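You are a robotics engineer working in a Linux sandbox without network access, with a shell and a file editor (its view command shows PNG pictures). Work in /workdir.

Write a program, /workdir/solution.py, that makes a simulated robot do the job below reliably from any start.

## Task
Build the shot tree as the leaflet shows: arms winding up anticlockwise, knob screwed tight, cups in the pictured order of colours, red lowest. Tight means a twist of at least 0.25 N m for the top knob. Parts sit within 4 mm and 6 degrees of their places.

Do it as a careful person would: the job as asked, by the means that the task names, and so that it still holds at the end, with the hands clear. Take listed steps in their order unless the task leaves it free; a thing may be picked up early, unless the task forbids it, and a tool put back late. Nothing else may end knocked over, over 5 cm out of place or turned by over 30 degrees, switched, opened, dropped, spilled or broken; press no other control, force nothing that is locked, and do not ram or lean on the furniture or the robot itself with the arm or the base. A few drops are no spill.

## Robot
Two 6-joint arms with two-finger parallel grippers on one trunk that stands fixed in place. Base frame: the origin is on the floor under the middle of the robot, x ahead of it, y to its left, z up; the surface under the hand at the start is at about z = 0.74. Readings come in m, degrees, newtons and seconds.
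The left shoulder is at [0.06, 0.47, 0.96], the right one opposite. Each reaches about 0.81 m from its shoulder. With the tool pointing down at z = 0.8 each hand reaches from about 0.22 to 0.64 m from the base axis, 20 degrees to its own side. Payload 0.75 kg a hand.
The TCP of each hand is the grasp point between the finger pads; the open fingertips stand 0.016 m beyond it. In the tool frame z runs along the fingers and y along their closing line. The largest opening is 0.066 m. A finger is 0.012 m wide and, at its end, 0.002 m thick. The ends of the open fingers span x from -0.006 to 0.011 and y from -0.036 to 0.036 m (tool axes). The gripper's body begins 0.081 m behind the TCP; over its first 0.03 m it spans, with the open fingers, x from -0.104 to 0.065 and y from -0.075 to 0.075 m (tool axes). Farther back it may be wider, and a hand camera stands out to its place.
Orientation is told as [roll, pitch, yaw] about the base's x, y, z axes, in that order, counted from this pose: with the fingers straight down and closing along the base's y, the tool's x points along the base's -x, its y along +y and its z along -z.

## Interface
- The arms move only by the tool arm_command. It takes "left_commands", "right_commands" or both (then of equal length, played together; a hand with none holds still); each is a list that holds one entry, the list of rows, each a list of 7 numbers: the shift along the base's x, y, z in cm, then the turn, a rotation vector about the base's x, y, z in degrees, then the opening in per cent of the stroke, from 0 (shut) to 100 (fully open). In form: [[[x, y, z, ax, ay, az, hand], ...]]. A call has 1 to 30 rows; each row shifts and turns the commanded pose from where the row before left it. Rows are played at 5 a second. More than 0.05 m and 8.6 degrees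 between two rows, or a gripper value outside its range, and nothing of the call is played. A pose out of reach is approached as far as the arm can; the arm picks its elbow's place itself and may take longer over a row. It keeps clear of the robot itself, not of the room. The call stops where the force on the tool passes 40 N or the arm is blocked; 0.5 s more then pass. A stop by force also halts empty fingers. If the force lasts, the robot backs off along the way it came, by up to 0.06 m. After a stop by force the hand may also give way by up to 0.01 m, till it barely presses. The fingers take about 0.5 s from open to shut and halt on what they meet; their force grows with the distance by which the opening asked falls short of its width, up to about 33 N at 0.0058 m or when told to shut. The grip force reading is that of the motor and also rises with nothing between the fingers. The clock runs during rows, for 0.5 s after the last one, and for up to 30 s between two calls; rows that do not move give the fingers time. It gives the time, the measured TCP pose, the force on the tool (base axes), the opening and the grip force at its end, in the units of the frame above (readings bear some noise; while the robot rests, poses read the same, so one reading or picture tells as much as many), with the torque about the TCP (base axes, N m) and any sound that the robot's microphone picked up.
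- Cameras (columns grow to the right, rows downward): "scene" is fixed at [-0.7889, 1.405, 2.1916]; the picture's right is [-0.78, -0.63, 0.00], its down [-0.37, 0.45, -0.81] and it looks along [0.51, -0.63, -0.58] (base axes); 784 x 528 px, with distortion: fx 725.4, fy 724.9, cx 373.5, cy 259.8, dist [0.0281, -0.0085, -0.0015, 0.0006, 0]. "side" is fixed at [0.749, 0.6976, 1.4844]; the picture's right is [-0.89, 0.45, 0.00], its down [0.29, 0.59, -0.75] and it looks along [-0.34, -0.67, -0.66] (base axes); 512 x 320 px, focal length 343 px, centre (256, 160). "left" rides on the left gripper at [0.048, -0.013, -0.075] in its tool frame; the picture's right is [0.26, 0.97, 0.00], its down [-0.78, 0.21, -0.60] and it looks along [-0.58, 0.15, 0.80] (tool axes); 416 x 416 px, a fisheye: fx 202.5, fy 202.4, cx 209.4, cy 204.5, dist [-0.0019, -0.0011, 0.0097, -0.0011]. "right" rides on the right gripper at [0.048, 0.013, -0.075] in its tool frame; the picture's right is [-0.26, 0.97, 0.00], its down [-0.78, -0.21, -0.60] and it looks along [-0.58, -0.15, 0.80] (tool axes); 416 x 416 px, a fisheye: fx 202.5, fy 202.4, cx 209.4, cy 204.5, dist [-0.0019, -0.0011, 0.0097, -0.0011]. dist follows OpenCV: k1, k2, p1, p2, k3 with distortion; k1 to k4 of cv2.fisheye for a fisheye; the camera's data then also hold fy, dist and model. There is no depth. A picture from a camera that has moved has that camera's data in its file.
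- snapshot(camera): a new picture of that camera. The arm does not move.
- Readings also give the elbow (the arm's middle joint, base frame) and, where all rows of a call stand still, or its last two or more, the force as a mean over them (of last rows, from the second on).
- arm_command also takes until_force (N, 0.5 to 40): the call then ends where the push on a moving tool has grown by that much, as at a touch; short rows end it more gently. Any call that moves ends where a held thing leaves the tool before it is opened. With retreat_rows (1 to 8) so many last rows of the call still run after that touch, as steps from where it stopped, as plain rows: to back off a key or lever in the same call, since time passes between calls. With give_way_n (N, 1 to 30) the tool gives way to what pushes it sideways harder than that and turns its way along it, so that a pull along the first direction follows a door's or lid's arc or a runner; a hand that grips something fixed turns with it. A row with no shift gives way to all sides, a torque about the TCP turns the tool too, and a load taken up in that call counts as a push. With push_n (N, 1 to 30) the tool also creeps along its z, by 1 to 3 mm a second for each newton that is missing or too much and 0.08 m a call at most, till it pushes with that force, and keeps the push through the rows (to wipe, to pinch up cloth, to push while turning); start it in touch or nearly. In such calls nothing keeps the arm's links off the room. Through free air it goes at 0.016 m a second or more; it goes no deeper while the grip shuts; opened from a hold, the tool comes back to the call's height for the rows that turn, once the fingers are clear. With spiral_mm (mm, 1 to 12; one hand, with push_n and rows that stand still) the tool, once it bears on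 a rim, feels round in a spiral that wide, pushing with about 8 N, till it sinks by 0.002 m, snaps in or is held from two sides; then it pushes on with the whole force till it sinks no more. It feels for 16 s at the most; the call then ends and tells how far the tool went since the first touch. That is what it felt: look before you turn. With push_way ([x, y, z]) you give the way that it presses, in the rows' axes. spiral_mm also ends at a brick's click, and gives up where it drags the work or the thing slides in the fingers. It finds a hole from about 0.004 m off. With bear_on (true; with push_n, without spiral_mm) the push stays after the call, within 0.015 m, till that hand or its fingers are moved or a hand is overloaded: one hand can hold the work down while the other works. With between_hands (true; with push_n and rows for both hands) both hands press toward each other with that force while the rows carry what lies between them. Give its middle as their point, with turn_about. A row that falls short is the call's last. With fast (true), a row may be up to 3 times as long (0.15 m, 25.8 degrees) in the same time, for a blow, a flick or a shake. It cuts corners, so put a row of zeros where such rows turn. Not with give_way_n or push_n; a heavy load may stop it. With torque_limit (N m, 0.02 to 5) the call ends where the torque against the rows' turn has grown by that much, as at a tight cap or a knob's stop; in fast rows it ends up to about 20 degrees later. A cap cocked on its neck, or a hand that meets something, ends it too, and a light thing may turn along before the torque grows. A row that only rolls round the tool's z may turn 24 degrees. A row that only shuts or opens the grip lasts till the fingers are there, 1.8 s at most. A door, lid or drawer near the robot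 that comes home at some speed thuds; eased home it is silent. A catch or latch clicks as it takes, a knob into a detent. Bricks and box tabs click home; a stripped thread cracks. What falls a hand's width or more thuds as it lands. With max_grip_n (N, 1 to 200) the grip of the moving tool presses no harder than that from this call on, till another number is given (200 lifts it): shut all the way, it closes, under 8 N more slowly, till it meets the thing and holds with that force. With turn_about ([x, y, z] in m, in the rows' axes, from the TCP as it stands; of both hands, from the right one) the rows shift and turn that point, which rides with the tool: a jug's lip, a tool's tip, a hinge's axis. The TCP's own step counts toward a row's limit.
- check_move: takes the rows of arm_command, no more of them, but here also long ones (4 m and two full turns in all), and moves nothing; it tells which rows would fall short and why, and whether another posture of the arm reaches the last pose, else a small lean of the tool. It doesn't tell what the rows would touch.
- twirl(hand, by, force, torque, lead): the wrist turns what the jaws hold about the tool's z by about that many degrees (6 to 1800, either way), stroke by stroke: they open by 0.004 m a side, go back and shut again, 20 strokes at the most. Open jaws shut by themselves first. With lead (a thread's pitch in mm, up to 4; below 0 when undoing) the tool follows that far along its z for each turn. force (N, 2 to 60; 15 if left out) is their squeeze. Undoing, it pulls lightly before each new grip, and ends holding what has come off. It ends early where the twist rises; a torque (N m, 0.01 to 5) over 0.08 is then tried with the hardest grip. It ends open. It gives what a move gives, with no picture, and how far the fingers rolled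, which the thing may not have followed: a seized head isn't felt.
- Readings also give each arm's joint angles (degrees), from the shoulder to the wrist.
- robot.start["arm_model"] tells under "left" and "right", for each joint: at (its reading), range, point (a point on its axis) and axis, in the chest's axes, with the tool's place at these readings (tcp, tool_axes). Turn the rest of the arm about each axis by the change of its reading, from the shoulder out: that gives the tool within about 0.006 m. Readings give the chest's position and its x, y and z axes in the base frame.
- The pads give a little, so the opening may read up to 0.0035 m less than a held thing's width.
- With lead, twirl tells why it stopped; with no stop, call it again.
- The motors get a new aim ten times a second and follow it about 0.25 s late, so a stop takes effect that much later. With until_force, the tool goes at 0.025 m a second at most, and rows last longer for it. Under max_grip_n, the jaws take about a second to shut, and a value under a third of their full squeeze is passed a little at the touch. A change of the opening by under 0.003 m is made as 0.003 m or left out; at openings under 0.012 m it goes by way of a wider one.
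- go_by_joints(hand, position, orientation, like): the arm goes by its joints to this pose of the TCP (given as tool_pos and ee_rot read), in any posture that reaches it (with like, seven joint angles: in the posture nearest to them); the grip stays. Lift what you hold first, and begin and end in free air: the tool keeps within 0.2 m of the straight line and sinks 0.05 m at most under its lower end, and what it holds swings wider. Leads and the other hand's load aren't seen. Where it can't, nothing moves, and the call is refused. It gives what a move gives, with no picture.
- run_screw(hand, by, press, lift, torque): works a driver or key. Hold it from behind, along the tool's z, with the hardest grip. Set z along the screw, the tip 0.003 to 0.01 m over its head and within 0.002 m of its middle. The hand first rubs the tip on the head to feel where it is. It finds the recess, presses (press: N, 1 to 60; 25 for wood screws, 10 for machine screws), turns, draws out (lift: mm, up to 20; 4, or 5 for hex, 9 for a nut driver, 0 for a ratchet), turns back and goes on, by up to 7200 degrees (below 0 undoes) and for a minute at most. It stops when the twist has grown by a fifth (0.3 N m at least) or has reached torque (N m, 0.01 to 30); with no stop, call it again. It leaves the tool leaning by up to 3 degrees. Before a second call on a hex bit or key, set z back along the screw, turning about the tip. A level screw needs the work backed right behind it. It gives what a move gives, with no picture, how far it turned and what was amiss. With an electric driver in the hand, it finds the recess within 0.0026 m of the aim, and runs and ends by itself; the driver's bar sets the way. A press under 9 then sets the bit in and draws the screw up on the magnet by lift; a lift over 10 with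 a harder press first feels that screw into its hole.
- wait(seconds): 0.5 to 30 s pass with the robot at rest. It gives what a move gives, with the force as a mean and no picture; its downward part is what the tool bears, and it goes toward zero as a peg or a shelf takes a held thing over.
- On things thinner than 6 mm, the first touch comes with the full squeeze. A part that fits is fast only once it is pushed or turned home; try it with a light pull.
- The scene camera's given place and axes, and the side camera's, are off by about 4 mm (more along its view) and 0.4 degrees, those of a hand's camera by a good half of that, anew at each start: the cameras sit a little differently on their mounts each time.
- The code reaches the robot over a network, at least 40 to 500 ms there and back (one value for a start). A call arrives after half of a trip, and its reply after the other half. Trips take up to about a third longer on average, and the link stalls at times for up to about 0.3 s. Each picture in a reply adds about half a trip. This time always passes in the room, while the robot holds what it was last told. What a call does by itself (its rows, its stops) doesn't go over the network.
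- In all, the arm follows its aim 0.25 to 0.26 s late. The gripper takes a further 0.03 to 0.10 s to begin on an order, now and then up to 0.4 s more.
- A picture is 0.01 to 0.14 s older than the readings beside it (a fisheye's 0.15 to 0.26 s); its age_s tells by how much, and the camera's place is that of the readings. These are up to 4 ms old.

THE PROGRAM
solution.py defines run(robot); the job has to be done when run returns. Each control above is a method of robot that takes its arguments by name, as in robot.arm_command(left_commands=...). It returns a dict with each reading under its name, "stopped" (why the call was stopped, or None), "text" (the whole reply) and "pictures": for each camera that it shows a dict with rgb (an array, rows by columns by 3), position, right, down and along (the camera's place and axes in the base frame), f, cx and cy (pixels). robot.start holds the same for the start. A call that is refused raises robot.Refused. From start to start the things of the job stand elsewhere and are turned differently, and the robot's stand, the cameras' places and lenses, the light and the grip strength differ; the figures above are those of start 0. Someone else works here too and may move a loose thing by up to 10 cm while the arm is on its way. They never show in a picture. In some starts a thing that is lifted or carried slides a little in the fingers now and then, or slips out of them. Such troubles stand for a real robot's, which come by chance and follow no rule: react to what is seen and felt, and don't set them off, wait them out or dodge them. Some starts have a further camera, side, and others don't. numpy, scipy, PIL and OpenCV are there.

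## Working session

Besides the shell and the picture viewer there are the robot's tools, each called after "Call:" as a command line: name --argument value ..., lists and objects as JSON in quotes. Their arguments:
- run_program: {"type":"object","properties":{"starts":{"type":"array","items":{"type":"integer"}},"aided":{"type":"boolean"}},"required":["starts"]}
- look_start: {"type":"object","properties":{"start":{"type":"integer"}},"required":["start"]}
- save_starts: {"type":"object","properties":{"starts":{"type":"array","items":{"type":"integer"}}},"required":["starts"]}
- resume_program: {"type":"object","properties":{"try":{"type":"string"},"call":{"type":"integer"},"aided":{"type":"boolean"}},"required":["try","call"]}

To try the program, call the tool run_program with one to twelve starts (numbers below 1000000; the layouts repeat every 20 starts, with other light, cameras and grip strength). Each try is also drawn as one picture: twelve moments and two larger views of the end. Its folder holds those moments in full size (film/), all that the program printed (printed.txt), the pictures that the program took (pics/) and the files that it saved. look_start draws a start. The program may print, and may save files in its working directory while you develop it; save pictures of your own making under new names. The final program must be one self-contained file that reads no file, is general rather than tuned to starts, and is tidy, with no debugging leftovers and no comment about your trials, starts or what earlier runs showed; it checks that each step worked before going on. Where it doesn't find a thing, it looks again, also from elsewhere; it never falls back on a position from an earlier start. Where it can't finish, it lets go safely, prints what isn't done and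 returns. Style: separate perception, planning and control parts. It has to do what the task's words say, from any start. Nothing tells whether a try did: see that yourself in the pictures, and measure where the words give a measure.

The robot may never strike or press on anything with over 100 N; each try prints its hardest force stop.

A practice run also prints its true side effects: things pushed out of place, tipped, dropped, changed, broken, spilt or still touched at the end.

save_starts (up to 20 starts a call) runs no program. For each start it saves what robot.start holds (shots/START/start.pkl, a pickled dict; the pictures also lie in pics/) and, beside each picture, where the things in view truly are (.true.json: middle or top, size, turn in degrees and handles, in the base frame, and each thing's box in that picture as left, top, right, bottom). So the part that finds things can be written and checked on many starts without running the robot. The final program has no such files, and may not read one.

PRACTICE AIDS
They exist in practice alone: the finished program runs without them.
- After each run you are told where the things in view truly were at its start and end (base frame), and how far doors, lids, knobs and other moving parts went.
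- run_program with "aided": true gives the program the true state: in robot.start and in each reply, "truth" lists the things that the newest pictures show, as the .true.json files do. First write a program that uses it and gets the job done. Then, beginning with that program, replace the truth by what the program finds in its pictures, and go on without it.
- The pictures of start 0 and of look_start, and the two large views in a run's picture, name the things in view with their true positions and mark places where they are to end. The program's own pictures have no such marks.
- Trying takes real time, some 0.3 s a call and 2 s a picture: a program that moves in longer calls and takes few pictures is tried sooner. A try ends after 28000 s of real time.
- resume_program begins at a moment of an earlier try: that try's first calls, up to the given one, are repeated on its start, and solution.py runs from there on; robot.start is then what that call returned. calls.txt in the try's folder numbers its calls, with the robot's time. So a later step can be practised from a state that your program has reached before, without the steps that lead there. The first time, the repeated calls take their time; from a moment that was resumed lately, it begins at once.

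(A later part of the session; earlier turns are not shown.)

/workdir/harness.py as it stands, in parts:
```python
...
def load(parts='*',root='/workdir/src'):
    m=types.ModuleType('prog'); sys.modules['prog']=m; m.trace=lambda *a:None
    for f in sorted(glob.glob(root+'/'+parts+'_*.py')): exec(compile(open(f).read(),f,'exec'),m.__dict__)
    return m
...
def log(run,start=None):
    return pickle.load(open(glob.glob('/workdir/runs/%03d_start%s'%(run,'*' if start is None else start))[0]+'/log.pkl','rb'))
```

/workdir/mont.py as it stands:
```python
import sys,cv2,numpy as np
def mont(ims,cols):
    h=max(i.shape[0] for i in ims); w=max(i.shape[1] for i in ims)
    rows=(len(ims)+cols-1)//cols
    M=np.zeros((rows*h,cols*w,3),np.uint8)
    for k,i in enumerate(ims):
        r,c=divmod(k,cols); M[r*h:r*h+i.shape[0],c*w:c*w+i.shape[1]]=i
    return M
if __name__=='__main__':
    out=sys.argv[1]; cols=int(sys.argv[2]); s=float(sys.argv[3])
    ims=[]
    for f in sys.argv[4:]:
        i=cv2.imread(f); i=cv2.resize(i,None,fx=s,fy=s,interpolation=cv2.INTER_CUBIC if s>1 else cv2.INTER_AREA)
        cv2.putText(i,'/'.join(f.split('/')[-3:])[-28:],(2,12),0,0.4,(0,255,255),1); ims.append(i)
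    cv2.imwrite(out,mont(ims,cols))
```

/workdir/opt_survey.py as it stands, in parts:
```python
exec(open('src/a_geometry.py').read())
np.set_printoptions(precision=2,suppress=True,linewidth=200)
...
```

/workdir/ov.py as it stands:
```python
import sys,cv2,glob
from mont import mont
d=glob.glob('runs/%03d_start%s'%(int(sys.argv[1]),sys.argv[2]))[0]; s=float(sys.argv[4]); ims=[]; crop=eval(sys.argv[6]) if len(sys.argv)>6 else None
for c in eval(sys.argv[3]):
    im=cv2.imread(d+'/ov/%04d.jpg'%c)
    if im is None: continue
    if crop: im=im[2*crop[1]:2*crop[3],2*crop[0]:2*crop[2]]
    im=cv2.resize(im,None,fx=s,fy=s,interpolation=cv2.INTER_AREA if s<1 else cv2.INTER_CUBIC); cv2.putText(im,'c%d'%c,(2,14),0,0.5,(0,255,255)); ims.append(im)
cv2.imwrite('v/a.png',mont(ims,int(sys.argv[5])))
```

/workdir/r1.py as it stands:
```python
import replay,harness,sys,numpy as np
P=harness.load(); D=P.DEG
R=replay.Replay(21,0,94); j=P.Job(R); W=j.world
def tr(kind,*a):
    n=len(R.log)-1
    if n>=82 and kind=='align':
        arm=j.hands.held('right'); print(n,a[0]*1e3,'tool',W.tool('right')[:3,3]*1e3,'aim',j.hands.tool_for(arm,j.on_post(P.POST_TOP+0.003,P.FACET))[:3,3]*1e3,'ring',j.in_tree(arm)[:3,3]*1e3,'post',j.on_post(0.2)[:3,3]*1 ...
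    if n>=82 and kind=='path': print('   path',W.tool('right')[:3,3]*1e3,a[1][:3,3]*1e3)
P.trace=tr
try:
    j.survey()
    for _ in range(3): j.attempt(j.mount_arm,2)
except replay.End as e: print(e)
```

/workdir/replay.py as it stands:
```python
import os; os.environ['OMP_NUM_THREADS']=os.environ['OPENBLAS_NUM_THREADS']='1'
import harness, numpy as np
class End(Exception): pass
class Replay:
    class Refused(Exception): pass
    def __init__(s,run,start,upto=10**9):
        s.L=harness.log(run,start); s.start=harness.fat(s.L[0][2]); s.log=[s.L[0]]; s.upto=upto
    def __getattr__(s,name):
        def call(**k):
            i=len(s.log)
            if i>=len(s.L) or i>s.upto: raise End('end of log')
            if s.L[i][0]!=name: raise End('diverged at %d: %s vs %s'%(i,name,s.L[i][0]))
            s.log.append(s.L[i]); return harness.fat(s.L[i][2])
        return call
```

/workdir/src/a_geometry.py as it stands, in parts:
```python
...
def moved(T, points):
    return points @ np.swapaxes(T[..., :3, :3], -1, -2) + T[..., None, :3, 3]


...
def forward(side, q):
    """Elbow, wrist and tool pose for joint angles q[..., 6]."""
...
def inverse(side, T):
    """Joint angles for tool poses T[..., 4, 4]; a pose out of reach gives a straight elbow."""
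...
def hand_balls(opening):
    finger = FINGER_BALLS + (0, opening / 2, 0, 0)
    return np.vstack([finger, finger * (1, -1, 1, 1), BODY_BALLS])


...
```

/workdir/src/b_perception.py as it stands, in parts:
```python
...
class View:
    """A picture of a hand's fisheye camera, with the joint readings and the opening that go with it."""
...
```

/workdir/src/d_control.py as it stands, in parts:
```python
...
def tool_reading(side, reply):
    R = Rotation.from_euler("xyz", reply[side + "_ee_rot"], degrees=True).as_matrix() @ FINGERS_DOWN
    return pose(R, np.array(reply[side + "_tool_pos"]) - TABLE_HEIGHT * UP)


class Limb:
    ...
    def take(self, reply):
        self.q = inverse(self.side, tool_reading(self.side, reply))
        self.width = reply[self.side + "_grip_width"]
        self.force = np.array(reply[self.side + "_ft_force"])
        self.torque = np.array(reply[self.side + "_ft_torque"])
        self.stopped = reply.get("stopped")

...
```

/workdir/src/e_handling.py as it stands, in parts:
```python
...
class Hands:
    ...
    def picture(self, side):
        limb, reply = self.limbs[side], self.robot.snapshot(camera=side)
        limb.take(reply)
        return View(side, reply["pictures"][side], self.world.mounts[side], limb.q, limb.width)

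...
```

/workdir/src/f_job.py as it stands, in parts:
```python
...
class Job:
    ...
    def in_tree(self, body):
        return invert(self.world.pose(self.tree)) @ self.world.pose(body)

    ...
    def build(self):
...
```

Call:
run_program --starts '[0,1,3,5]'

```text
start 0: the program ran to its end; ended at 12 s after 4 calls; force stops 0; side effects: none; picture: runs/023_start0/film.png
truly, at the start (base frame, m): tree arm middle [0.305, 0.145, 0.75], turned 78.0 degrees; red shot cup middle [0.278, -0.439, 0.768], turned -15.0 degrees; tree arm middle [0.301, -0.27, 0.75], turned -52.0 degrees; orange shot cup middle [0.51, 0.302, 0.768], turned 92.0 degrees; tree arm middle [0.416, 0.19, 0.75], turned -120.0 degrees; yellow shot cup middle [0.608, -0.3, 0.768], turned 170.0 degrees; tree arm middle [0.409, -0.277, 0.75], turned -97.0 degrees; green shot cup middle [0.347, 0.368, 0.768], turned -111.0 degrees; tree arm middle [0.621, 0.022, 0.75], turned -72.0 degrees; teal shot cup middle [0.375, -0.423, 0.768], turned 168.0 degrees; tree arm middle [0.528, -0.207, 0.75], turned 90.0 degrees; blue shot cup middle [0.651, 0.315, 0.768], turned 21.0 degrees; tree arm middle [0.586, 0.186, 0.75], turned 117.0 degrees; purple shot cup middle [0.466, -0.402, 0.768], turned 168.0 degrees; tree arm middle [0.603, -0.14, 0.75], turned 86.0 degrees; pink shot cup middle [0.437, 0.42, 0.768], turned 134.0 degrees
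truly, at the end (base frame, m): tree arm middle [0.305, 0.145, 0.75], turned 78.0 degrees; red shot cup middle [0.278, -0.439, 0.768], turned -15.0 degrees; tree arm middle [0.301, -0.27, 0.75], turned -52.0 degrees; orange shot cup middle [0.51, 0.302, 0.768], turned 92.0 degrees; tree arm middle [0.416, 0.19, 0.75], turned -120.0 degrees; yellow shot cup middle [0.608, -0.3, 0.768], turned 170.0 degrees; tree arm middle [0.409, -0.277, 0.75], turned -97.0 degrees; green shot cup middle [0.347, 0.368, 0.768], turned -111.0 degrees; tree arm middle [0.621, 0.022, 0.75], turned -72.0 degrees; teal shot cup middle [0.375, -0.423, 0.768], turned 168.0 degrees; tree arm middle [0.528, -0.207, 0.75], turned 90.0 degrees; blue shot cup middle [0.651, 0.315, 0.768], turned 21.0 degrees; tree arm middle [0.586, 0.186, 0.75], turned 117.0 degrees; purple shot cup middle [0.466, -0.402, 0.768], turned 168.0 degrees; tree arm middle [0.603, -0.14, 0.75], turned 86.0 degrees; pink shot cup middle [0.437, 0.42, 0.768], turned 134.0 degrees
    views.append(hands.picture(side))
                 ~~~~~~~~~~~~~^^^^^^
  File "/workdir/src/e_handling.py", line 27, in picture
    limb.take(reply)
    ~~~~~~~~~^^^^^^^
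  File "/workdir/src/d_control.py", line 28, in take
    self.q = inverse(self.side, tool_reading(self.side, reply))
                                ~~~~~~~~~~~~^^^^^^^^^^^^^^^^^^
  File "/workdir/src/d_control.py", line 14, in tool_reading
    R = Rotation.from_euler("xyz", reply[side + "_ee_rot"], degrees=True).as_matrix() @ FINGERS_DOWN
                                   ~~~~~^^^^^^^^^^^^^^^^^^
KeyError: 'right_ee_rot'

calls 5 real 7 cpu 0

start 1: the program ran to its end; ended at 12 s after 4 calls; force stops 0; side effects: none; picture: runs/023_start1/film.png
truly, at the start (base frame, m): tree arm middle [0.439, 0.368, 0.75], turned 107.0 degrees; red shot cup middle [0.437, -0.508, 0.768], turned -125.0 degrees; tree arm middle [0.415, -0.279, 0.75], turned 10.0 degrees; orange shot cup middle [0.632, 0.076, 0.768], turned -79.0 degrees; tree arm middle [0.48, 0.16, 0.75], turned -78.0 degrees; yellow shot cup middle [0.61, -0.382, 0.768], turned -159.0 degrees; tree arm middle [0.45, -0.169, 0.75], turned 162.0 degrees; green shot cup middle [0.372, 0.216, 0.768], turned -75.0 degrees; tree arm middle [0.633, -0.046, 0.75], turned -84.0 degrees; teal shot cup middle [0.347, -0.384, 0.768], turned -156.0 degrees; tree arm middle [0.537, -0.405, 0.75], turned -85.0 degrees; blue shot cup middle [0.322, 0.413, 0.768], turned -159.0 degrees; tree arm middle [0.3, 0.001, 0.75], turned -129.0 degrees; purple shot cup middle [0.292, -0.265, 0.768], turned -11.0 degrees; tree arm middle [0.608, -0.21, 0.75], turned -45.0 degrees; pink shot cup middle [0.631, 0.267, 0.768], turned -102.0 degrees
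truly, at the end (base frame, m): tree arm middle [0.439, 0.368, 0.75], turned 107.0 degrees; red shot cup middle [0.437, -0.508, 0.768], turned -125.0 degrees; tree arm middle [0.415, -0.279, 0.75], turned 10.0 degrees; orange shot cup middle [0.632, 0.076, 0.768], turned -79.0 degrees; tree arm middle [0.48, 0.16, 0.75], turned -78.0 degrees; yellow shot cup middle [0.61, -0.382, 0.768], turned -159.0 degrees; tree arm middle [0.45, -0.169, 0.75], turned 162.0 degrees; green shot cup middle [0.372, 0.216, 0.768], turned -75.0 degrees; tree arm middle [0.633, -0.046, 0.75], turned -84.0 degrees; teal shot cup middle [0.347, -0.384, 0.768], turned -156.0 degrees; tree arm middle [0.537, -0.405, 0.75], turned -85.0 degrees; blue shot cup middle [0.322, 0.413, 0.768], turned -159.0 degrees; tree arm middle [0.3, 0.001, 0.75], turned -129.0 degrees; purple shot cup middle [0.292, -0.265, 0.768], turned -11.0 degrees; tree arm middle [0.608, -0.21, 0.75], turned -45.0 degrees; pink shot cup middle [0.631, 0.267, 0.768], turned -102.0 degrees
    views.append(hands.picture(side))
                 ~~~~~~~~~~~~~^^^^^^
  File "/workdir/src/e_handling.py", line 27, in picture
    limb.take(reply)
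    ~~~~~~~~~^^^^^^^
  File "/workdir/src/d_control.py", line 28, in take
    self.q = inverse(self.side, tool_reading(self.side, reply))
                                ~~~~~~~~~~~~^^^^^^^^^^^^^^^^^^
  File "/workdir/src/d_control.py", line 14, in tool_reading
    R = Rotation.from_euler("xyz", reply[side + "_ee_rot"], degrees=True).as_matrix() @ FINGERS_DOWN
                                   ~~~~~^^^^^^^^^^^^^^^^^^
KeyError: 'right_ee_rot'

calls 5 real 7 cpu 0

start 3: the program ran to its end; ended at 12 s after 4 calls; force stops 0; side effects: none; picture: runs/023_start3/film.png
truly, at the start (base frame, m): tree arm middle [0.531, 0.466, 0.75], turned -10.0 degrees; red shot cup middle [0.326, -0.337, 0.768], turned 44.0 degrees; tree arm middle [0.301, -0.17, 0.75], turned 100.0 degrees; orange shot cup middle [0.353, 0.327, 0.768], turned -166.0 degrees; tree arm middle [0.497, 0.187, 0.75], turned 180.0 degrees; yellow shot cup middle [0.64, -0.306, 0.768], turned 135.0 degrees; tree arm middle [0.392, -0.221, 0.75], turned -90.0 degrees; green shot cup middle [0.514, 0.272, 0.768], turned -33.0 degrees; tree arm middle [0.624, 0.049, 0.75], turned 98.0 degrees; teal shot cup middle [0.562, -0.331, 0.768], turned 158.0 degrees; tree arm middle [0.502, -0.203, 0.75], turned -79.0 degrees; blue shot cup middle [0.715, 0.393, 0.768], turned 38.0 degrees; tree arm middle [0.68, 0.196, 0.75], turned 35.0 degrees; purple shot cup middle [0.459, -0.498, 0.768], turned -66.0 degrees; tree arm middle [0.607, -0.173, 0.75], turned 99.0 degrees; pink shot cup middle [0.311, 0.435, 0.768], turned -18.0 degrees
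truly, at the end (base frame, m): tree arm middle [0.531, 0.466, 0.75], turned -10.0 degrees; red shot cup middle [0.326, -0.337, 0.768], turned 44.0 degrees; tree arm middle [0.301, -0.17, 0.75], turned 100.0 degrees; orange shot cup middle [0.353, 0.327, 0.768], turned -166.0 degrees; tree arm middle [0.497, 0.187, 0.75], turned 180.0 degrees; yellow shot cup middle [0.64, -0.306, 0.768], turned 135.0 degrees; tree arm middle [0.392, -0.221, 0.75], turned -90.0 degrees; green shot cup middle [0.514, 0.272, 0.768], turned -33.0 degrees; tree arm middle [0.624, 0.049, 0.75], turned 98.0 degrees; teal shot cup middle [0.562, -0.331, 0.768], turned 158.0 degrees; tree arm middle [0.502, -0.203, 0.75], turned -79.0 degrees; blue shot cup middle [0.715, 0.393, 0.768], turned 38.0 degrees; tree arm middle [0.68, 0.196, 0.75], turned 35.0 degrees; purple shot cup middle [0.459, -0.498, 0.768], turned -66.0 degrees; tree arm middle [0.607, -0.173, 0.75], turned 99.0 degrees; pink shot cup middle [0.311, 0.435, 0.768], turned -18.0 degrees
    views.append(hands.picture(side))
                 ~~~~~~~~~~~~~^^^^^^
  File "/workdir/src/e_handling.py", line 27, in picture
    limb.take(reply)
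    ~~~~~~~~~^^^^^^^
  File "/workdir/src/d_control.py", line 28, in take
    self.q = inverse(self.side, tool_reading(self.side, reply))
                                ~~~~~~~~~~~~^^^^^^^^^^^^^^^^^^
  File "/workdir/src/d_control.py", line 14, in tool_reading
    R = Rotation.from_euler("xyz", reply[side + "_ee_rot"], degrees=True).as_matrix() @ FINGERS_DOWN
                                   ~~~~~^^^^^^^^^^^^^^^^^^
KeyError: 'right_ee_rot'

calls 5 real 7 cpu 0

start 5: the program ran to its end; ended at 12 s after 4 calls; force stops 0; side effects: none; picture: runs/023_start5/film.png
truly, at the start (base frame, m): tree arm middle [0.307, -0.034, 0.75], turned -117.0 degrees; red shot cup middle [0.313, -0.499, 0.768], turned 66.0 degrees; tree arm middle [0.465, -0.276, 0.75], turned -68.0 degrees; orange shot cup middle [0.289, 0.235, 0.768], turned -87.0 degrees; tree arm middle [0.516, 0.229, 0.75], turned -7.0 degrees; yellow shot cup middle [0.507, -0.422, 0.768], turned -35.0 degrees; tree arm middle [0.356, -0.301, 0.75], turned -79.0 degrees; green shot cup middle [0.531, 0.118, 0.768], turned -58.0 degrees; tree arm middle [0.664, 0.17, 0.75], turned -103.0 degrees; teal shot cup middle [0.498, -0.516, 0.768], turned -97.0 degrees; tree arm middle [0.623, -0.003, 0.75], turned 82.0 degrees; blue shot cup middle [0.474, 0.306, 0.768], turned 16.0 degrees; tree arm middle [0.541, 0.439, 0.75], turned -164.0 degrees; purple shot cup middle [0.396, -0.505, 0.768], turned -132.0 degrees; tree arm middle [0.568, -0.279, 0.75], turned -91.0 degrees; pink shot cup middle [0.299, 0.092, 0.768], turned 165.0 degrees
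truly, at the end (base frame, m): tree arm middle [0.307, -0.034, 0.75], turned -117.0 degrees; red shot cup middle [0.313, -0.499, 0.768], turned 66.0 degrees; tree arm middle [0.465, -0.276, 0.75], turned -68.0 degrees; orange shot cup middle [0.289, 0.235, 0.768], turned -87.0 degrees; tree arm middle [0.516, 0.229, 0.75], turned -7.0 degrees; yellow shot cup middle [0.507, -0.422, 0.768], turned -35.0 degrees; tree arm middle [0.356, -0.301, 0.75], turned -79.0 degrees; green shot cup middle [0.531, 0.118, 0.768], turned -58.0 degrees; tree arm middle [0.664, 0.17, 0.75], turned -103.0 degrees; teal shot cup middle [0.498, -0.516, 0.768], turned -97.0 degrees; tree arm middle [0.623, -0.003, 0.75], turned 82.0 degrees; blue shot cup middle [0.474, 0.306, 0.768], turned 16.0 degrees; tree arm middle [0.541, 0.439, 0.75], turned -164.0 degrees; purple shot cup middle [0.396, -0.505, 0.768], turned -132.0 degrees; tree arm middle [0.568, -0.279, 0.75], turned -91.0 degrees; pink shot cup middle [0.299, 0.092, 0.768], turned 165.0 degrees
    views.append(hands.picture(side))
                 ~~~~~~~~~~~~~^^^^^^
  File "/workdir/src/e_handling.py", line 27, in picture
    limb.take(reply)
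    ~~~~~~~~~^^^^^^^
  File "/workdir/src/d_control.py", line 28, in take
    self.q = inverse(self.side, tool_reading(self.side, reply))
                                ~~~~~~~~~~~~^^^^^^^^^^^^^^^^^^
  File "/workdir/src/d_control.py", line 14, in tool_reading
    R = Rotation.from_euler("xyz", reply[side + "_ee_rot"], degrees=True).as_matrix() @ FINGERS_DOWN
                                   ~~~~~^^^^^^^^^^^^^^^^^^
KeyError: 'right_ee_rot'

calls 5 real 7 cpu 0
```

```bash
cd /workdir; python - <<'E'
def sub(f,a,b):
    s=open(f).read(); assert s.count(a)==1,(f,a,s.count(a)); open(f,'w').write(s.replace(a,b))
sub('src/e_handling.py','''        limb, reply = self.limbs[side], self.robot.snapshot(camera=side)
        limb.take(reply)
        return View(side, reply["pictures"][side], self''','''        limb, picture = self.limbs[side], self.robot.snapshot(camera=side)["pictures"][side]
        return View(side, picture, self''')
E
cat > sub.py <<'E'
A,B,C,Dd,E,F=['/workdir/src/'+n+'.py' for n in ('a_geometry','b_perception','c_planning','d_control','e_handling','f_job')]
def sub(f,a,b):
    s=open(f).read(); assert s.count(a)==1,(f,a,s.count(a)); open(f,'w').write(s.replace(a,b))
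def cut(f,a,b,new):
    "replace from the start of a up to (not including) b"
    s=open(f).read(); assert s.count(a)==1,(f,a,s.count(a)); i=s.index(a); j=s.index(b,i+1) if b else len(s); open(f,'w').write(s[:i]+new+s[j:])
E
sed -i 's/R=replay.Replay(21,0,94)/R=replay.Replay(21,0,62)/; s/n>=82/n>=50/g; s/held(.right.)/held("left")/' r1.py; python r1.py 2>&1 | cut -c1-60
```

```text
Traceback (most recent call last):
  File "/workdir/r1.py", line 12, in <module>
    for _ in range(3): j.attempt(j.mount_arm,2)
                       ^^^^^^^^^
AttributeError: 'Job' object has no attribute 'attempt'
```

Call:
run_program --starts '[0,3]'

```text
start 0: the program ran to its end; ended at 1363 s after 866 calls; force stops 0; side effects: none; picture: runs/024_start0/film.png
truly, at the start (base frame, m): tree arm middle [0.305, 0.145, 0.75], turned 78.0 degrees; red shot cup middle [0.278, -0.439, 0.768], turned -15.0 degrees; tree arm middle [0.301, -0.27, 0.75], turned -52.0 degrees; orange shot cup middle [0.51, 0.302, 0.768], turned 92.0 degrees; tree arm middle [0.416, 0.19, 0.75], turned -120.0 degrees; yellow shot cup middle [0.608, -0.3, 0.768], turned 170.0 degrees; tree arm middle [0.409, -0.277, 0.75], turned -97.0 degrees; green shot cup middle [0.347, 0.368, 0.768], turned -111.0 degrees; tree arm middle [0.621, 0.022, 0.75], turned -72.0 degrees; teal shot cup middle [0.375, -0.423, 0.768], turned 168.0 degrees; tree arm middle [0.528, -0.207, 0.75], turned 90.0 degrees; blue shot cup middle [0.651, 0.315, 0.768], turned 21.0 degrees; tree arm middle [0.586, 0.186, 0.75], turned 117.0 degrees; purple shot cup middle [0.466, -0.402, 0.768], turned 168.0 degrees; tree arm middle [0.603, -0.14, 0.75], turned 86.0 degrees; pink shot cup middle [0.437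, 0.42, 0.768], turned 134.0 degrees
truly, at the end (base frame, m): tree arm middle [0.414, -0.01, 0.826], turned 179.0 degrees; red shot cup middle [0.462, 0.088, 0.806], turned -78.0 degrees; tree arm middle [0.464, -0.062, 0.868], turned -91.0 degrees; orange shot cup middle [0.393, 0.056, 0.827], turned -33.0 degrees; tree arm middle [0.463, 0.041, 0.784], turned 92.0 degrees; yellow shot cup middle [0.368, -0.009, 0.848], turned 166.0 degrees; tree arm middle [0.428, -0.046, 0.847], turned -136.0 degrees; green shot cup middle [0.396, -0.078, 0.869], turned 156.0 degrees; tree arm middle [0.516, -0.012, 0.91], turned -2.0 degrees; teal shot cup middle [0.462, -0.107, 0.89], turned 94.0 degrees; tree arm middle [0.428, 0.025, 0.805], turned 136.0 degrees; blue shot cup middle [0.533, -0.081, 0.911], turned 52.0 degrees; tree arm middle [0.503, 0.025, 0.931], turned 42.0 degrees; purple shot cup middle [0.563, -0.013, 0.932], turned 167.0 degrees; tree arm middle [0.5, -0.048, 0.889], turned -47.0 degrees; pink shot cup middle [0.538, 0.055, 0.953], turned 42.0 degrees
calls 867 real 1666 cpu 47

start 3: the program ran to its end; ended at 378 s after 174 calls; force stops 0; side effects: none; picture: runs/024_start3/film.png
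truly, at the start (base frame, m): tree arm middle [0.531, 0.466, 0.75], turned -10.0 degrees; red shot cup middle [0.326, -0.337, 0.768], turned 44.0 degrees; tree arm middle [0.301, -0.17, 0.75], turned 100.0 degrees; orange shot cup middle [0.353, 0.327, 0.768], turned -166.0 degrees; tree arm middle [0.497, 0.187, 0.75], turned 180.0 degrees; yellow shot cup middle [0.64, -0.306, 0.768], turned 135.0 degrees; tree arm middle [0.392, -0.221, 0.75], turned -90.0 degrees; green shot cup middle [0.514, 0.272, 0.768], turned -33.0 degrees; tree arm middle [0.624, 0.049, 0.75], turned 98.0 degrees; teal shot cup middle [0.562, -0.331, 0.768], turned 158.0 degrees; tree arm middle [0.502, -0.203, 0.75], turned -79.0 degrees; blue shot cup middle [0.715, 0.393, 0.768], turned 38.0 degrees; tree arm middle [0.68, 0.196, 0.75], turned 35.0 degrees; purple shot cup middle [0.459, -0.498, 0.768], turned -66.0 degrees; tree arm middle [0.607, -0.173, 0.75], turned 99.0 degrees; pink shot cup middle [0.311, 0.435, 0.768], turned -18.0 degrees
truly, at the end (base frame, m): tree arm middle [0.531, 0.466, 0.75], turned -10.0 degrees; red shot cup middle [0.326, -0.337, 0.768], turned 44.0 degrees; tree arm middle [0.414, -0.01, 0.828], turned -179.0 degrees; orange shot cup middle [0.353, 0.327, 0.768], turned -166.0 degrees; tree arm middle [0.497, 0.187, 0.75], turned 180.0 degrees; yellow shot cup middle [0.64, -0.306, 0.768], turned 135.0 degrees; tree arm middle [0.465, 0.042, 0.784], turned 90.0 degrees; green shot cup middle [0.514, 0.272, 0.768], turned -33.0 degrees; tree arm middle [0.317, 0.14, 0.75], turned 59.0 degrees; teal shot cup middle [0.562, -0.331, 0.768], turned 158.0 degrees; tree arm middle [0.429, -0.046, 0.851], turned -135.0 degrees; blue shot cup middle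 [0.715, 0.393, 0.768], turned 38.0 degrees; tree arm middle [0.68, 0.196, 0.75], turned 35.0 degrees; purple shot cup middle [0.459, -0.498, 0.768], turned -66.0 degrees; tree arm middle [0.428, 0.026, 0.805], turned 135.0 degrees; pink shot cup middle [0.311, 0.435, 0.768], turned -18.0 degrees
Traceback (most recent call last):
  File "/workdir/harness.py", line 23, in main
    try: f(rec)
         ~^^^^^
  File "solution.py", line 7, in job
    j=P.Job(robot); devlog.attach(P,j,robot); j.build()
                                              ~~~~~~~^^
  File "/workdir/src/f_job.py", line 298, in build
    raise Trouble(f"gave up after {MOST_TRIES} tries")
prog.Trouble: gave up after 3 tries

calls 175 real 285 cpu 12
```

View /workdir/runs/024_start0/film.png

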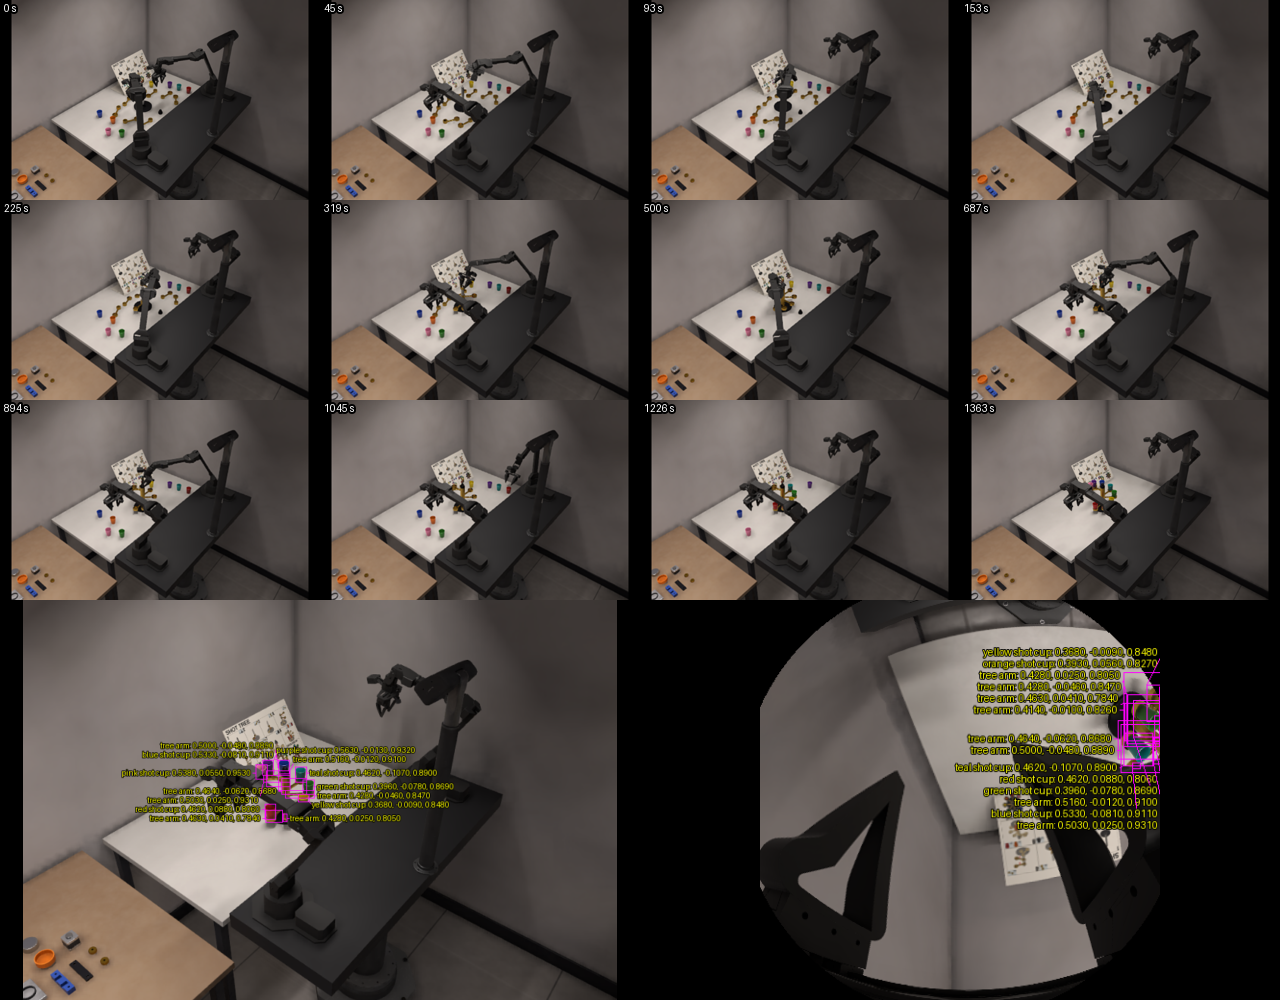

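```bash
cd /workdir; grep "^c[0-9]" runs/024_start0/out.txt | grep -v "stroke\|knob at" | cut -c1-130; grep "stroke\|knob at" runs/024_start0/out.txt | cut -c1-150 | awk 'NR<7 || NR>40'
```

```text
c41 tree [470.77 -12.01] 88.7052
c41 ===== arm 1 on the post
c41 reach arm left tilt 34 top az 180 cost 0.5
c50 thread 0
c62 threaded? 0 [  0.36   0.16 188.92   0.12   0.16  -0.08]
c65 released at 0.1061 False
c65 ===== arm 2 on the post
c65 reach arm right tilt 34 top az -135 cost 0.5
c72 thread 1
c79 threaded? 0 [ -0.12  -0.1  189.32  -0.02   0.13  -0.23]
c82 released at 0.107 False
c82 ===== arm 3 on the post
c82 reach arm left tilt 38 top az 180 cost 0.7
c92 thread 2
c102 threaded? 0 [ -0.14   0.74 195.16   0.2    0.56  -0.35]
c113 threaded? 1 [  0.02   0.58 192.81   0.37   0.06  -0.03]
c118 threaded? 2 [  0.41   0.11 190.07   0.17  -0.01   0.12]
c121 released at 0.0972 False
c121 ===== arm 4 on the post
c121 reach arm right tilt 30 top az -135 cost 0.5
c129 thread 3
c142 threaded? 0 [  0.33  -0.3  188.2   -0.26   0.02  -0.3 ]
c145 released at 0.1118 False
c145 ===== arm 5 on the post
c145 reach arm right tilt 30 top az 180 cost 0.5
c153 thread 4
c160 threaded? 0 [  0.39  -0.08 188.33   0.53   0.05  -0.44]
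c162 seat 0.0012
c164 released at 0.1173 True
c164 ===== arm 6 on the post
c164 relay inf 0.5123
c164 reach arm right tilt 25 below az -45 cost 0.0
c171 put down arm right [ 0.4 -0.3  0. ]
c180 reach arm right tilt 30 top az 135 cost 0.5
c188 thread 5
c204 threaded? 0 [  0.27  -0.29 187.16   0.02   0.2   -0.02]
c206 seat 0.0003
c208 released at 0.1385 True
c208 ===== arm 7 on the post
c208 relay inf 2.4376
c208 reach arm left tilt 35 below az 45 cost 1.7
c219 put down arm left [0.35 0.14 0.  ]
c228 reach arm left tilt 38 top az 0 cost 0.8
c235 thread 6
c245 threaded? 0 [ -0.3    0.34 186.58   0.27   0.14  -0.02]
c247 seat 0.0014
c249 released at 0.1597 True
c249 ===== arm 8 on the post
c249 reach arm left tilt 34 top az -135 cost 0.8
c255 thread 7
c266 threaded? 0 [  0.01  -0.05 188.65  -0.17   0.02   0.18]
c268 seat -0.0002
c270 released at 0.1809 True
c270 ===== knob on the stud
c270 reach knob right tilt 24 below az 0 cost 0.2
c289 knob on? 0.2093 [  0.14   0.84 209.32]
c292 ===== knob screwed down
c293 reach knob right tilt 23 below az -45 cost 2.5
c428 ===== knob tight
c429 reach knob right tilt 28 below az -15 cost 1.7
c609 TROUBLE the knob does not get tight
c609 ===== knob tight
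c610 reach knob right tilt 24 below az -15 cost 1.8
c671 ===== red cup in its dish
c672 reach red cup right tilt 40 below az 90 cost 1.1
c693 cup in? [ 0.61 -0.83  1.11] 0.4031
c696 cup set [ 0.64 -0.74 -0.  ] 1.0683
c696 ===== orange cup in its dish
c697 reach orange cup left tilt 20 below az 15 cost 0.0
c712 cup in? [-0.33  0.96  0.65] 0.4075
c715 cup set [0.45 0.07 0.15] 1.8092
c715 ===== yellow cup in its dish
c716 reach yellow cup right tilt 20 below az 0 cost 0.0
c732 cup in? [-0.78 -1.02  0.68] 0.3314
c735 cup set [ 0.06 -0.71  0.61] 0.5444
c735 ===== green cup in its dish
c736 reach green cup left tilt 30 below az 45 cost 0.0
c754 cup in? [-0.94  0.22  0.98] 0.1513
c757 cup set [-1.01 -0.07  0.32] 0.5862
c757 ===== teal cup in its dish
c758 reach teal cup right tilt 20 below az 75 cost 0.0
c773 cup in? [-0.97 -0.34  1.19] 0.52
c776 cup set [-1.11 -0.74  0.37] 1.3554
c776 ===== blue cup in its dish
c777 relay inf 0.08
c777 reach blue cup left tilt 20 below az 0 cost 0.0
c786 put down blue cup left [ 0.28 -0.    0.  ]
c795 reach blue cup right tilt 30 below az 0 cost 0.0
c812 cup in? [-0.37  0.27  1.5 ] 0.2703
c815 cup set [-0.22 -0.31  0.59] 0.1079
c815 ===== purple cup in its dish
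c815 reach purple cup right tilt 40 below az 60 cost 0.8
c836 cup in? [1.66 1.55 4.71] 0.744
c840 cup in? [1.62 2.23 4.8 ] 0.7924
c844 cup in? [0.26 1.19 0.84] 0.3334
c847 cup set [-0.12  0.26  0.08] 0.5682
c847 ===== pink cup in its dish
c848 reach pink cup left tilt 30 below az 45 cost 0.0
c862 cup in? [-0.98 -2.33  0.8 ] 0.8062
c865 cup set [-0.73 -0.32  0.48] 0.7253
c304 stroke None [1.3 1.4 0.2] [-0.22 -0.01  0.08] 0.0378
c309 knob at 208.9638 tree [470.82 -12.38] 89.9049
c311 stroke None [ 1.7  0.9 -0.3] [ 0.01 -0.04  0.05] 0.0377
c316 knob at 208.7343 tree [470.95 -12.41] 90.2015
c318 stroke None [-0.6 -0.7  0.4] [-0.12  0.01  0.05] 0.0376
c323 knob at 208.5451 tree [471.21 -12.57] 90.2295
```

```bash
cd /workdir; grep "stroke\|knob at" runs/024_start0/out.txt | cut -c1-150 | tail -32 | paste - - | sed 's/tree//' | cut -c1-170; awk '/^c609 =====/,/red cup in its/' runs/024_start0/out.txt | grep "path\|align" | sed 's/at \[[^]]*\]//' | cut -c1-140 | tail -22;  awk '/^c428 =====/,/^c609/' runs/024_start0/out.txt | grep "path" | sed 's/.*T \[//' | awk '{printf "%s ", $3}' | tr -d ']'
```

```text
c311 stroke None [ 1.7  0.9 -0.3] [ 0.01 -0.04  0.05] 0.0377	c316 knob at 208.7343  [470.95 -12.41] 90.2015
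c318 stroke None [-0.6 -0.7  0.4] [-0.12  0.01  0.05] 0.0376	c323 knob at 208.5451  [471.21 -12.57] 90.2295
c325 stroke None [-2.5 -2.1  0.8] [-0.02 -0.04  0.04] 0.0374	c332 knob at 208.3153  [471.54 -12.64] 90.0148
c334 stroke None [0.8 1.2 0.2] [-0.03 -0.11 -0.01] 0.0385	c339 knob at 208.019  [471.76 -12.88] 90.1609
c341 stroke None [-0.3  0.9  0.5] [-0.13  0.    0.05] 0.0378	c346 knob at 207.7469  [472.08 -12.9 ] 90.1139
c348 stroke None [2.1 1.3 1.9] [-0.19 -0.02  0.05] 0.0384	c355 knob at 207.4523  [472.19 -12.83] 89.8915
c357 stroke None [0.7 0.7 0.3] [-0.03 -0.12  0.04] 0.0379	c360 knob at 207.0785  [472.54 -12.9 ] 90.2819
c362 stroke None [2.5 1.4 5.3] [-0.1   0.09  0.02] 0.0373	c367 knob at 206.7378  [472.47 -12.75] 89.8817
c369 stroke None [1.2 1.7 0.3] [-0.17  0.05  0.04] 0.0378	c372 knob at 206.3742  [472.2 -13. ] 90.2381
c374 stroke None [ 0.3 -0.2  1.4] [-0.17  0.01  0.04] 0.0374	c379 knob at 206.2053  [472.3  -13.33] 89.4473
c381 stroke None [-2.  -2.2  2.4] [-0.08 -0.04  0.04] 0.0378	c388 knob at 205.9264  [472.19 -13.31] 89.4514
c390 stroke None [-2.1 -3.1 -0.2] [-0.05 -0.05  0.06] 0.0379	c397 knob at 205.7509  [472.41 -13.23] 89.4036
c399 stroke None [-1.9 -2.1 -1.5] [-0.15  0.06  0.05] 0.0382	c402 knob at 205.4983  [472.54 -13.31] 89.513
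c404 stroke None [1.8 0.4 3.3] [-0.28  0.1   0.04] 0.0377	c409 knob at 205.3412  [472.71 -13.19] 89.1686
c411 stroke None [-2.3 -3.3  0.3] [-0.13  0.01  0.04] 0.0385	c418 knob at 205.215  [472.63 -13.35] 89.2904
c420 stroke stopped in row 3 (right hand): the held thing left the tool; the commanded pose is now the measured one [-1.8 -1.6 -0.3] [ 0.   -0.12 -0.0	c427 knob at 205.19
   align [0.22 0.69 0.05]
   path c648 r  err [-0.29 -0.01  0.59] [ 0.18 -0.19  0.04] F [-1.4 -2.5 -1. ] T [ 0.13 -0.34 -0.06] w 35.0
   path c649 r  err [-0.33  0.28  0.46] [-0.26 -0.14  0.11] F [-0.8 -1.5 -0.1] T [-0.13 -0.05  0.  ] w 35.0
   path c650 r  err [-0.49  0.45  0.31] [-0.32 -0.16  0.14] F [-0.5 -0.3 -0.5] T [-0.08  0.1   0.04] w 35.0
   path c651 r  err [-0.45  0.27  0.11] [-0.45 -0.17  0.61] F [2.5 3.2 2.3] T [-0.2   0.13  0.07] w 35.0
   path c652 r  err [-0.8   0.34  0.17] [-0.56 -0.12  0.66] F [-3.1 -2.3 -2.5] T [ 0.08 -0.24  0.1 ] w 35.0
   path c653 r  err [-0.85  0.55 -0.02] [-0.62 -0.09  1.  ] F [-1.2 -0.2 -0.1] T [-0.14  0.06  0.18] w 35.0
   path c654 r  err [-0.71  0.97 -0.16] [-0.74 -0.04  0.78] F [1.  3.4 0.9] T [-0.06  0.09  0.14] w 35.0
   path c656 r  err [-0.47  1.    1.4 ] [ 0.02 -0.1   0.02] F [ 1.8  1.8 -0.5] T [-0.03 -0.04  0.01] w 53.0
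   align [1.03 2.56 0.43]
   path c658 r  err [0.58 0.25 0.16] [-0.03 -0.17 -0.21] F [-3.3 -3.5 -1.2] T [ 0.05 -0.02 -0.04] w 53.0
   align [0.7  0.32 0.27]
   path c661 r  err [0.12 0.77 0.13] [-0.12 -0.34  0.64] F [-1.2 -2.5  2.6] T [ 0.07 -0.11  0.1 ] w 35.3
   path c662 r  err [-0.25  0.62  0.08] [-0.01 -0.59  1.17] F [-0.4 -0.6 -0.4] T [0.19 0.   0.26] w 35.3
   path c663 r  err [-0.22  0.67  0.09] [-0.32 -0.34  0.88] F [0.2 1.3 0.8] T [-0.2  -0.19  0.11] w 35.3
   path c664 r  err [-0.4   0.71  0.1 ] [-0.29 -0.61  1.36] F [ 2.1  1.8 -0.2] T [-0.12 -0.07  0.31] w 35.3
   path c665 r  err [-0.39  0.76  0.01] [-0.35 -0.64  1.04] F [1.3 1.7 0.5] T [-0.15 -0.13  0.16] w 35.3
   path c666 r  err [-0.56  0.83 -0.06] [-0.58 -0.72  1.65] F [-0.4 -0.4 -1.8] T [ 0.08 -0.07  0.49] w 35.3
   path c667 r  err [-0.54  0.75 -0.2 ] [-0.67 -0.71  1.82] F [ 4.8  4.4 -0.1] T [-0.39 -0.07  0.33] w 35.3
   path c668 r  err [-0.63  0.76 -0.23] [-0.8  -0.81  2.25] F [ 1.3  0.1 -0.2] T [-0.26 -0.25  0.41] w 35.4
   path c669 r  err [-1.48  0.72 -0.02] [-0.86 -0.33  1.78] F [-0.5  0.2  0.1] T [-0.08  0.08  0.5 ] w 35.8
   path c671 r  err [ 0.25 -0.28 -0.11] [-0.06 -0.14  0.12] F [1.4 2.3 0.3] T [-0.1   0.02  0.03] w 52.7
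-0.04 0.04 0.05 0.02 -0.01 0. -0.02 0.08 0.11 0.01 0.01 0.05 0.02 0.04 -0.06 0.03 -0.01 0.05 0.09 0. -0.03 0.01 -0.01 0. 0.05 0.03 0.05 0.04 0.03 0.06 -0.01 0.05 -0.01 0.02 -0.06 -0.03 -0.06 -0.02 0.06 0.06 -0.02 0. -0.02 -0.05 -0.03 0.1 0.03 0.01 0.06 0. -0.01 -0.01 0.11 0.03 -0.02 -0.04 -0.08 0.05 -0.01 0. -0.08 -0.03 0.02 -0.09 0.01 0.08 0.06 -0.03 -0.04 0.01 -0.02 -0.05 0.03 -0.04 0.03 0.08 0. 0.08 0.07 0. 0.03 0.01 0.04 0.05 0.09 0.07 -0.04 0. -0.01 0.02 -0.01 -0.01 0.03 0.06 0. -0.01 -0.02 -0.02 0. 0.07 0.01 -0.02 0.12 0.02 0.09 0.08 0. -0.02 -0.04 0.04 0.06 0.03 0.06 0.02 0.05 0.07 0.07 -0.01 0.01 0.05 
```

```bash
cd /workdir; grep "^c[0-9]" runs/024_start3/out.txt | cut -c1-130; tail -45 runs/024_start3/out.txt | cut -c1-150 | head -34
```

```text
c41 tree [464.46  -7.54] 90.579
c41 ===== arm 1 on the post
c41 reach arm right tilt 30 top az 0 cost 0.5
c47 thread 0
c57 threaded? 0 [ -0.2    0.07 187.14  -0.58   0.78  -0.11]
c60 released at 0.1138 False
c60 ===== arm 2 on the post
c60 reach arm right tilt 34 top az -135 cost 0.7
c67 thread 1
c74 threaded? 0 [  0.02   0.13 187.38   0.03  -0.05  -0.19]
c77 released at 0.1036 False
c77 ===== arm 3 on the post
c77 reach arm right tilt 34 top az 180 cost 0.5
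c83 thread 2
c92 threaded? 0 [ -0.51  -0.38 194.89   0.15  -2.83  -0.22]
c101 threaded? 1 [  0.27  -0.12 189.62   0.04   0.03  -0.1 ]
c104 released at 0.0972 False
c104 ===== arm 4 on the post
c104 reach arm right tilt 30 top az 135 cost 1.1
c114 thread 3
c123 threaded? 0 [ -0.51  -0.11 190.55  -0.05   0.3   -0.16]
c126 released at 0.1118 False
c126 ===== arm 5 on the post
c126 relay inf 2.4005
c126 reach arm left tilt 35 below az -158 dish cost 1.8
c134 put down arm left [0.29 0.1  0.  ]
c143 reach arm left tilt 30 top az 0 cost 0.5
c152 TROUBLE missed the arm
c152 ===== arm 5 on the post
c154 reach arm left tilt 30 top az 0 cost 0.5
c163 TROUBLE missed the arm
c163 ===== arm 5 on the post
c165 reach arm left tilt 30 top az 0 cost 0.5
c174 TROUBLE missed the arm
   align [ 0.86 22.17  0.4 ]
   grip 0.0 0.036
c152 TROUBLE missed the arm
c152 ===== arm 5 on the post
   path c154 l at [284.26  88.23  83.5 ] err [-0.37  0.81  2.8 ] [0.36 0.19 0.07] F [ 2.3 -4.  -0.3] T [0.1  0.08 0.04] w 52.6
c154 reach arm left tilt 30 top az 0 cost 0.5
   travel c155 l [-0.01 -0.   -0.22  0.06  0.61 -0.01]
   look c156  n 3
   path c157 l at [284.48  89.    46.28] err [ 0.07  0.91 26.92] [ 0.42 -0.13 -0.01] F [-0.9 -1.8  1.4] T [0.13 0.07 0.05] w 52.6
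   look c158  n 3
   align [ 1.05 27.06  0.44]
   path c159 l at [284.49  89.39  45.95] err [ 0.12  1.32 26.6 ] [ 0.41 -0.15  0.02] F [ 0.  -1.7  1. ] T [0.08 0.05 0.07] w 52.6
   look c160  n 3
   align [ 1.42 26.58  0.46]
   path c161 l at [284.41  89.68  45.49] err [ 0.06  1.63 26.14] [ 0.57 -0.13  0.07] F [-0.4 -0.9  1.6] T [0.08 0.03 0.05] w 52.6
   look c162  n 3
   align [ 1.65 26.2   0.57]
   grip 0.0 0.036
c163 TROUBLE missed the arm
c163 ===== arm 5 on the post
   path c165 l at [281.96  96.01  86.89] err [-2.36  5.22  3.5 ] [ 1.33  0.6  -0.13] F [ 1.1 -3.8 -0.9] T [0.12 0.04 0.05] w 52.6
c165 reach arm left tilt 30 top az 0 cost 0.5
   travel c166 l [-0.03 -0.17  0.14  0.12  0.82  0.02]
   look c167  n 3
   path c168 l at [283.42  91.58  48.16] err [-0.98  3.59 28.81] [ 0.91 -0.08  0.39] F [ 0.7 -2.   2.1] T [0.14 0.05 0.05] w 52.6
   look c169  n 3
   align [ 3.9  29.03  1.02]
   path c170 l at [283.48  91.63  47.64] err [-0.87  3.67 28.3 ] [ 0.94 -0.09  0.38] F [-0.2 -1.2  1.8] T [0.13 0.03 0.04] w 52.6
   look c171  n 3
   align [ 4.   28.46  1.03]
   path c172 l at [283.32  92.05  47.29] err [-1.01  4.13 27.95] [ 1.09 -0.08  0.42] F [ 0.1 -1.6  0.9] T [0.11 0.06 0.12] w 52.6
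   look c173  n 3
   align [ 4.37 28.04  1.15]
   grip 0.0 0.036
```

```bash
cd /workdir; python - <<'E'
import harness,numpy as np
P=harness.load(); D=P.DEG
L=harness.log(24,3); r=L[157][2]; print(r['text'][:900]); T=P.tool_reading('left',r); q=P.inverse('left',T); print(q/D,P.forward('left',q)[:2],T)
b=P.hand_balls(0.053); p=P.moved(T,b[:,:3]); k=np.argsort(p[:,0]-b[:,3])[:4]; print(np.c_[p,b[:,3]][k]*1000)
E
cat > r1.py <<'E'
import replay,harness,sys,numpy as np
P=harness.load(); D=P.DEG
R=replay.Replay(24,0,672); j=P.Job(R); W=j.world
def tr(kind,*a):
    n=len(R.log)-1
    if n>=270 and kind=='look' and (n<300 or n>400): print(n,'%.2f'%(j.in_tree(j.knob)[2,3]*1e3),'%.2f'%(j.in_tree(j.stack[7])[2,3]*1e3),end=' | ')
P.trace=tr
try: j.build()
except replay.End as e: print(e)
E
python r1.py; python ov.py 24 0 "[286,289,409,427,660]" 1 3 "(200,250,632,700)"; ls runs/024_start0/ov | tr '\n' ' ' | cut -c900-2000 | sed 's/.jpg//g'
```

```text
time_s: 360.8
left_tool_pos: [0.278, 0.0759, 0.7843]
left_ee_rot: [0.7, 27.6, -124.1]
left_ft_force: [-0.9, -1.8, 1.4]
left_ft_torque: [0.13, 0.07, 0.05]
left_grip_width: 0.0526
left_gripper_force: 0.1
left_joint angles: [70.7, 44.2, 0.0, 80.9, -23.4, 73.1, -43.1]
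left_elbow: [0.143, 0.2322, 1.1339]
left hand out of reach, approached as far as the arm can: row 3 (row 3: the arm would meet the robot's body; short by 0.007 m and 0.0 degrees)
right_tool_pos: [0.2927, -0.4691, 1.105]
right_ee_rot: [0.1, -10.1, -0.1]
right_ft_force: [0.0, -0.1, 0.7]
right_ft_torque: [-0.03, 0.03, 0.02]
right_grip_width: 0.0526
right_gripper_force: 0.1
right_joint angles: [0.2, -29.9, 0.0, 109.9, 0.0, 89.9, 0.3]
right_elbow: [-0.038, -0.4701, 1.25]
left joints allow a turn about the tool's z of: [0.0, -210.0]
chest position: [-0.0, 0.0001, 0.96]
chest axes: [[1.0, 0.0, 0.0], [0.0, 1.0, 0.0], [0.0, 0.0, 1.0]]
[-70.73  44.16  80.93  23.34  73.07  43.06] (array([0.14, 0.23, 0.39]), array([0.22, 0.  , 0.22])) [[ 0.5   0.82  0.27  0.28]
 [ 0.73 -0.57  0.38  0.08]
 [ 0.46  0.01 -0.89  0.04]
 [ 0.    0.    0.    1.  ]]
[[197.19 -26.73 103.58  26.  ]
 [196.37  64.47 124.05  19.  ]
 [206.61  53.49 156.35  28.  ]
 [224.03   0.55 221.53  40.  ]]
273 -0.24 182.22 | 275 -0.26 182.23 | 278 52.76 182.32 | 280 232.68 182.19 | 282 217.33 182.21 | 284 217.16 182.23 | 287 209.28 182.17 | 289 209.32 182.17 | 295 208.52 182.20 | 297 208.97 182.24 | 299 209.03 182.25 | 402 205.50 182.55 | 407 205.31 182.55 | 409 205.34 182.55 | 414 205.19 182.57 | 416 205.21 182.58 | 418 205.22 182.58 | 423 205.05 182.58 | 425 205.14 182.58 | 427 205.20 182.56 | 431 205.23 182.58 | 433 205.30 182.59 | 444 205.34 182.60 | 446 205.37 182.61 | 448 205.41 182.62 | 450 205.42 182.64 | 461 205.41 182.65 | 463 205.40 182.67 | 465 205.41 182.69 | 467 205.42 182.71 | 478 205.42 182.72 | 480 205.42 182.73 | 482 205.42 182.75 | 484 205.42 182.76 | 495 205.42 182.76 | 497 205.42 182.77 | 508 205.41 182.78 | 519 205.39 182.79 | 530 205.37 182.81 | 532 205.36 182.83 | 534 205.36 182.82 | 536 205.36 182.82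 | 547 205.34 182.83 | 558 205.32 182.83 | 560 205.31 182.82 | 562 205.30 182.84 | 573 205.27 182.85 | 575 205.26 182.85 | 577 205.25 182.85 | 588 205.23 182.84 | 590 205.22 182.78 | 592 205.21 182.76 | 603 205.19 182.74 | 605 205.18 182.72 | 607 205.17 182.70 | 609 205.15 182.68 | 612 205.16 182.67 | 614 205.14 182.67 | 625 205.12 182.64 | 627 205.11 182.63 | 629 205.09 182.62 | 631 205.08 182.60 | 642 205.06 182.58 | 644 205.05 182.57 | 646 205.03 182.56 | 657 205.01 182.53 | 659 205.00 182.52 | end of log
 0299 0301 0307 0309 0314 0316 0321 0323 0328 0330 0332 0337 0339 0344 0346 0351 0353 0355 0360 0365 0367 0372 0377 0379 0384 0386 0388 0393 0395 0397 0402 0407 0409 0414 0416 0418 0423 0425 0427 0431 0433 0444 0446 0448 0450 0461 0463 0465 0467 0478 0480 0482 0484 0495 0497 0508 0519 0530 0532 0534 0536 0547 0558 0560 0562 0573 0575 0577 0588 0590 0592 0603 0605 0607 0609 0612 0614 0625 0627 0629 0631 0642 0644 0646 0657 0659 0675 0677 0680 0683 0685 0687 0689 0691 0693 0696 0701 0703 0706 0708 0710 0712 0715 0719 0721 0724 0726 0728 0730 0732 0735 0739 0741 0744 0746 0748 0750 0752 0754 0757 0761 0763 07[ WARN:0@0.009] global loadsave.cpp:275 findDecoder imread_('runs/024_start0/ov/0286.jpg'): can't open/read file: check file path/integrity
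[ WARN:0@0.021] global loadsave.cpp:275 findDecoder imread_('runs/024_start0/ov/0660.jpg'): can't open/read file: check file path/integrity
```

```bash
cd /workdir; python ov.py 24 0 "[289,299,409,427,536,659]" 1 3 "(200,250,632,700)"
```

```text
(no output)
```

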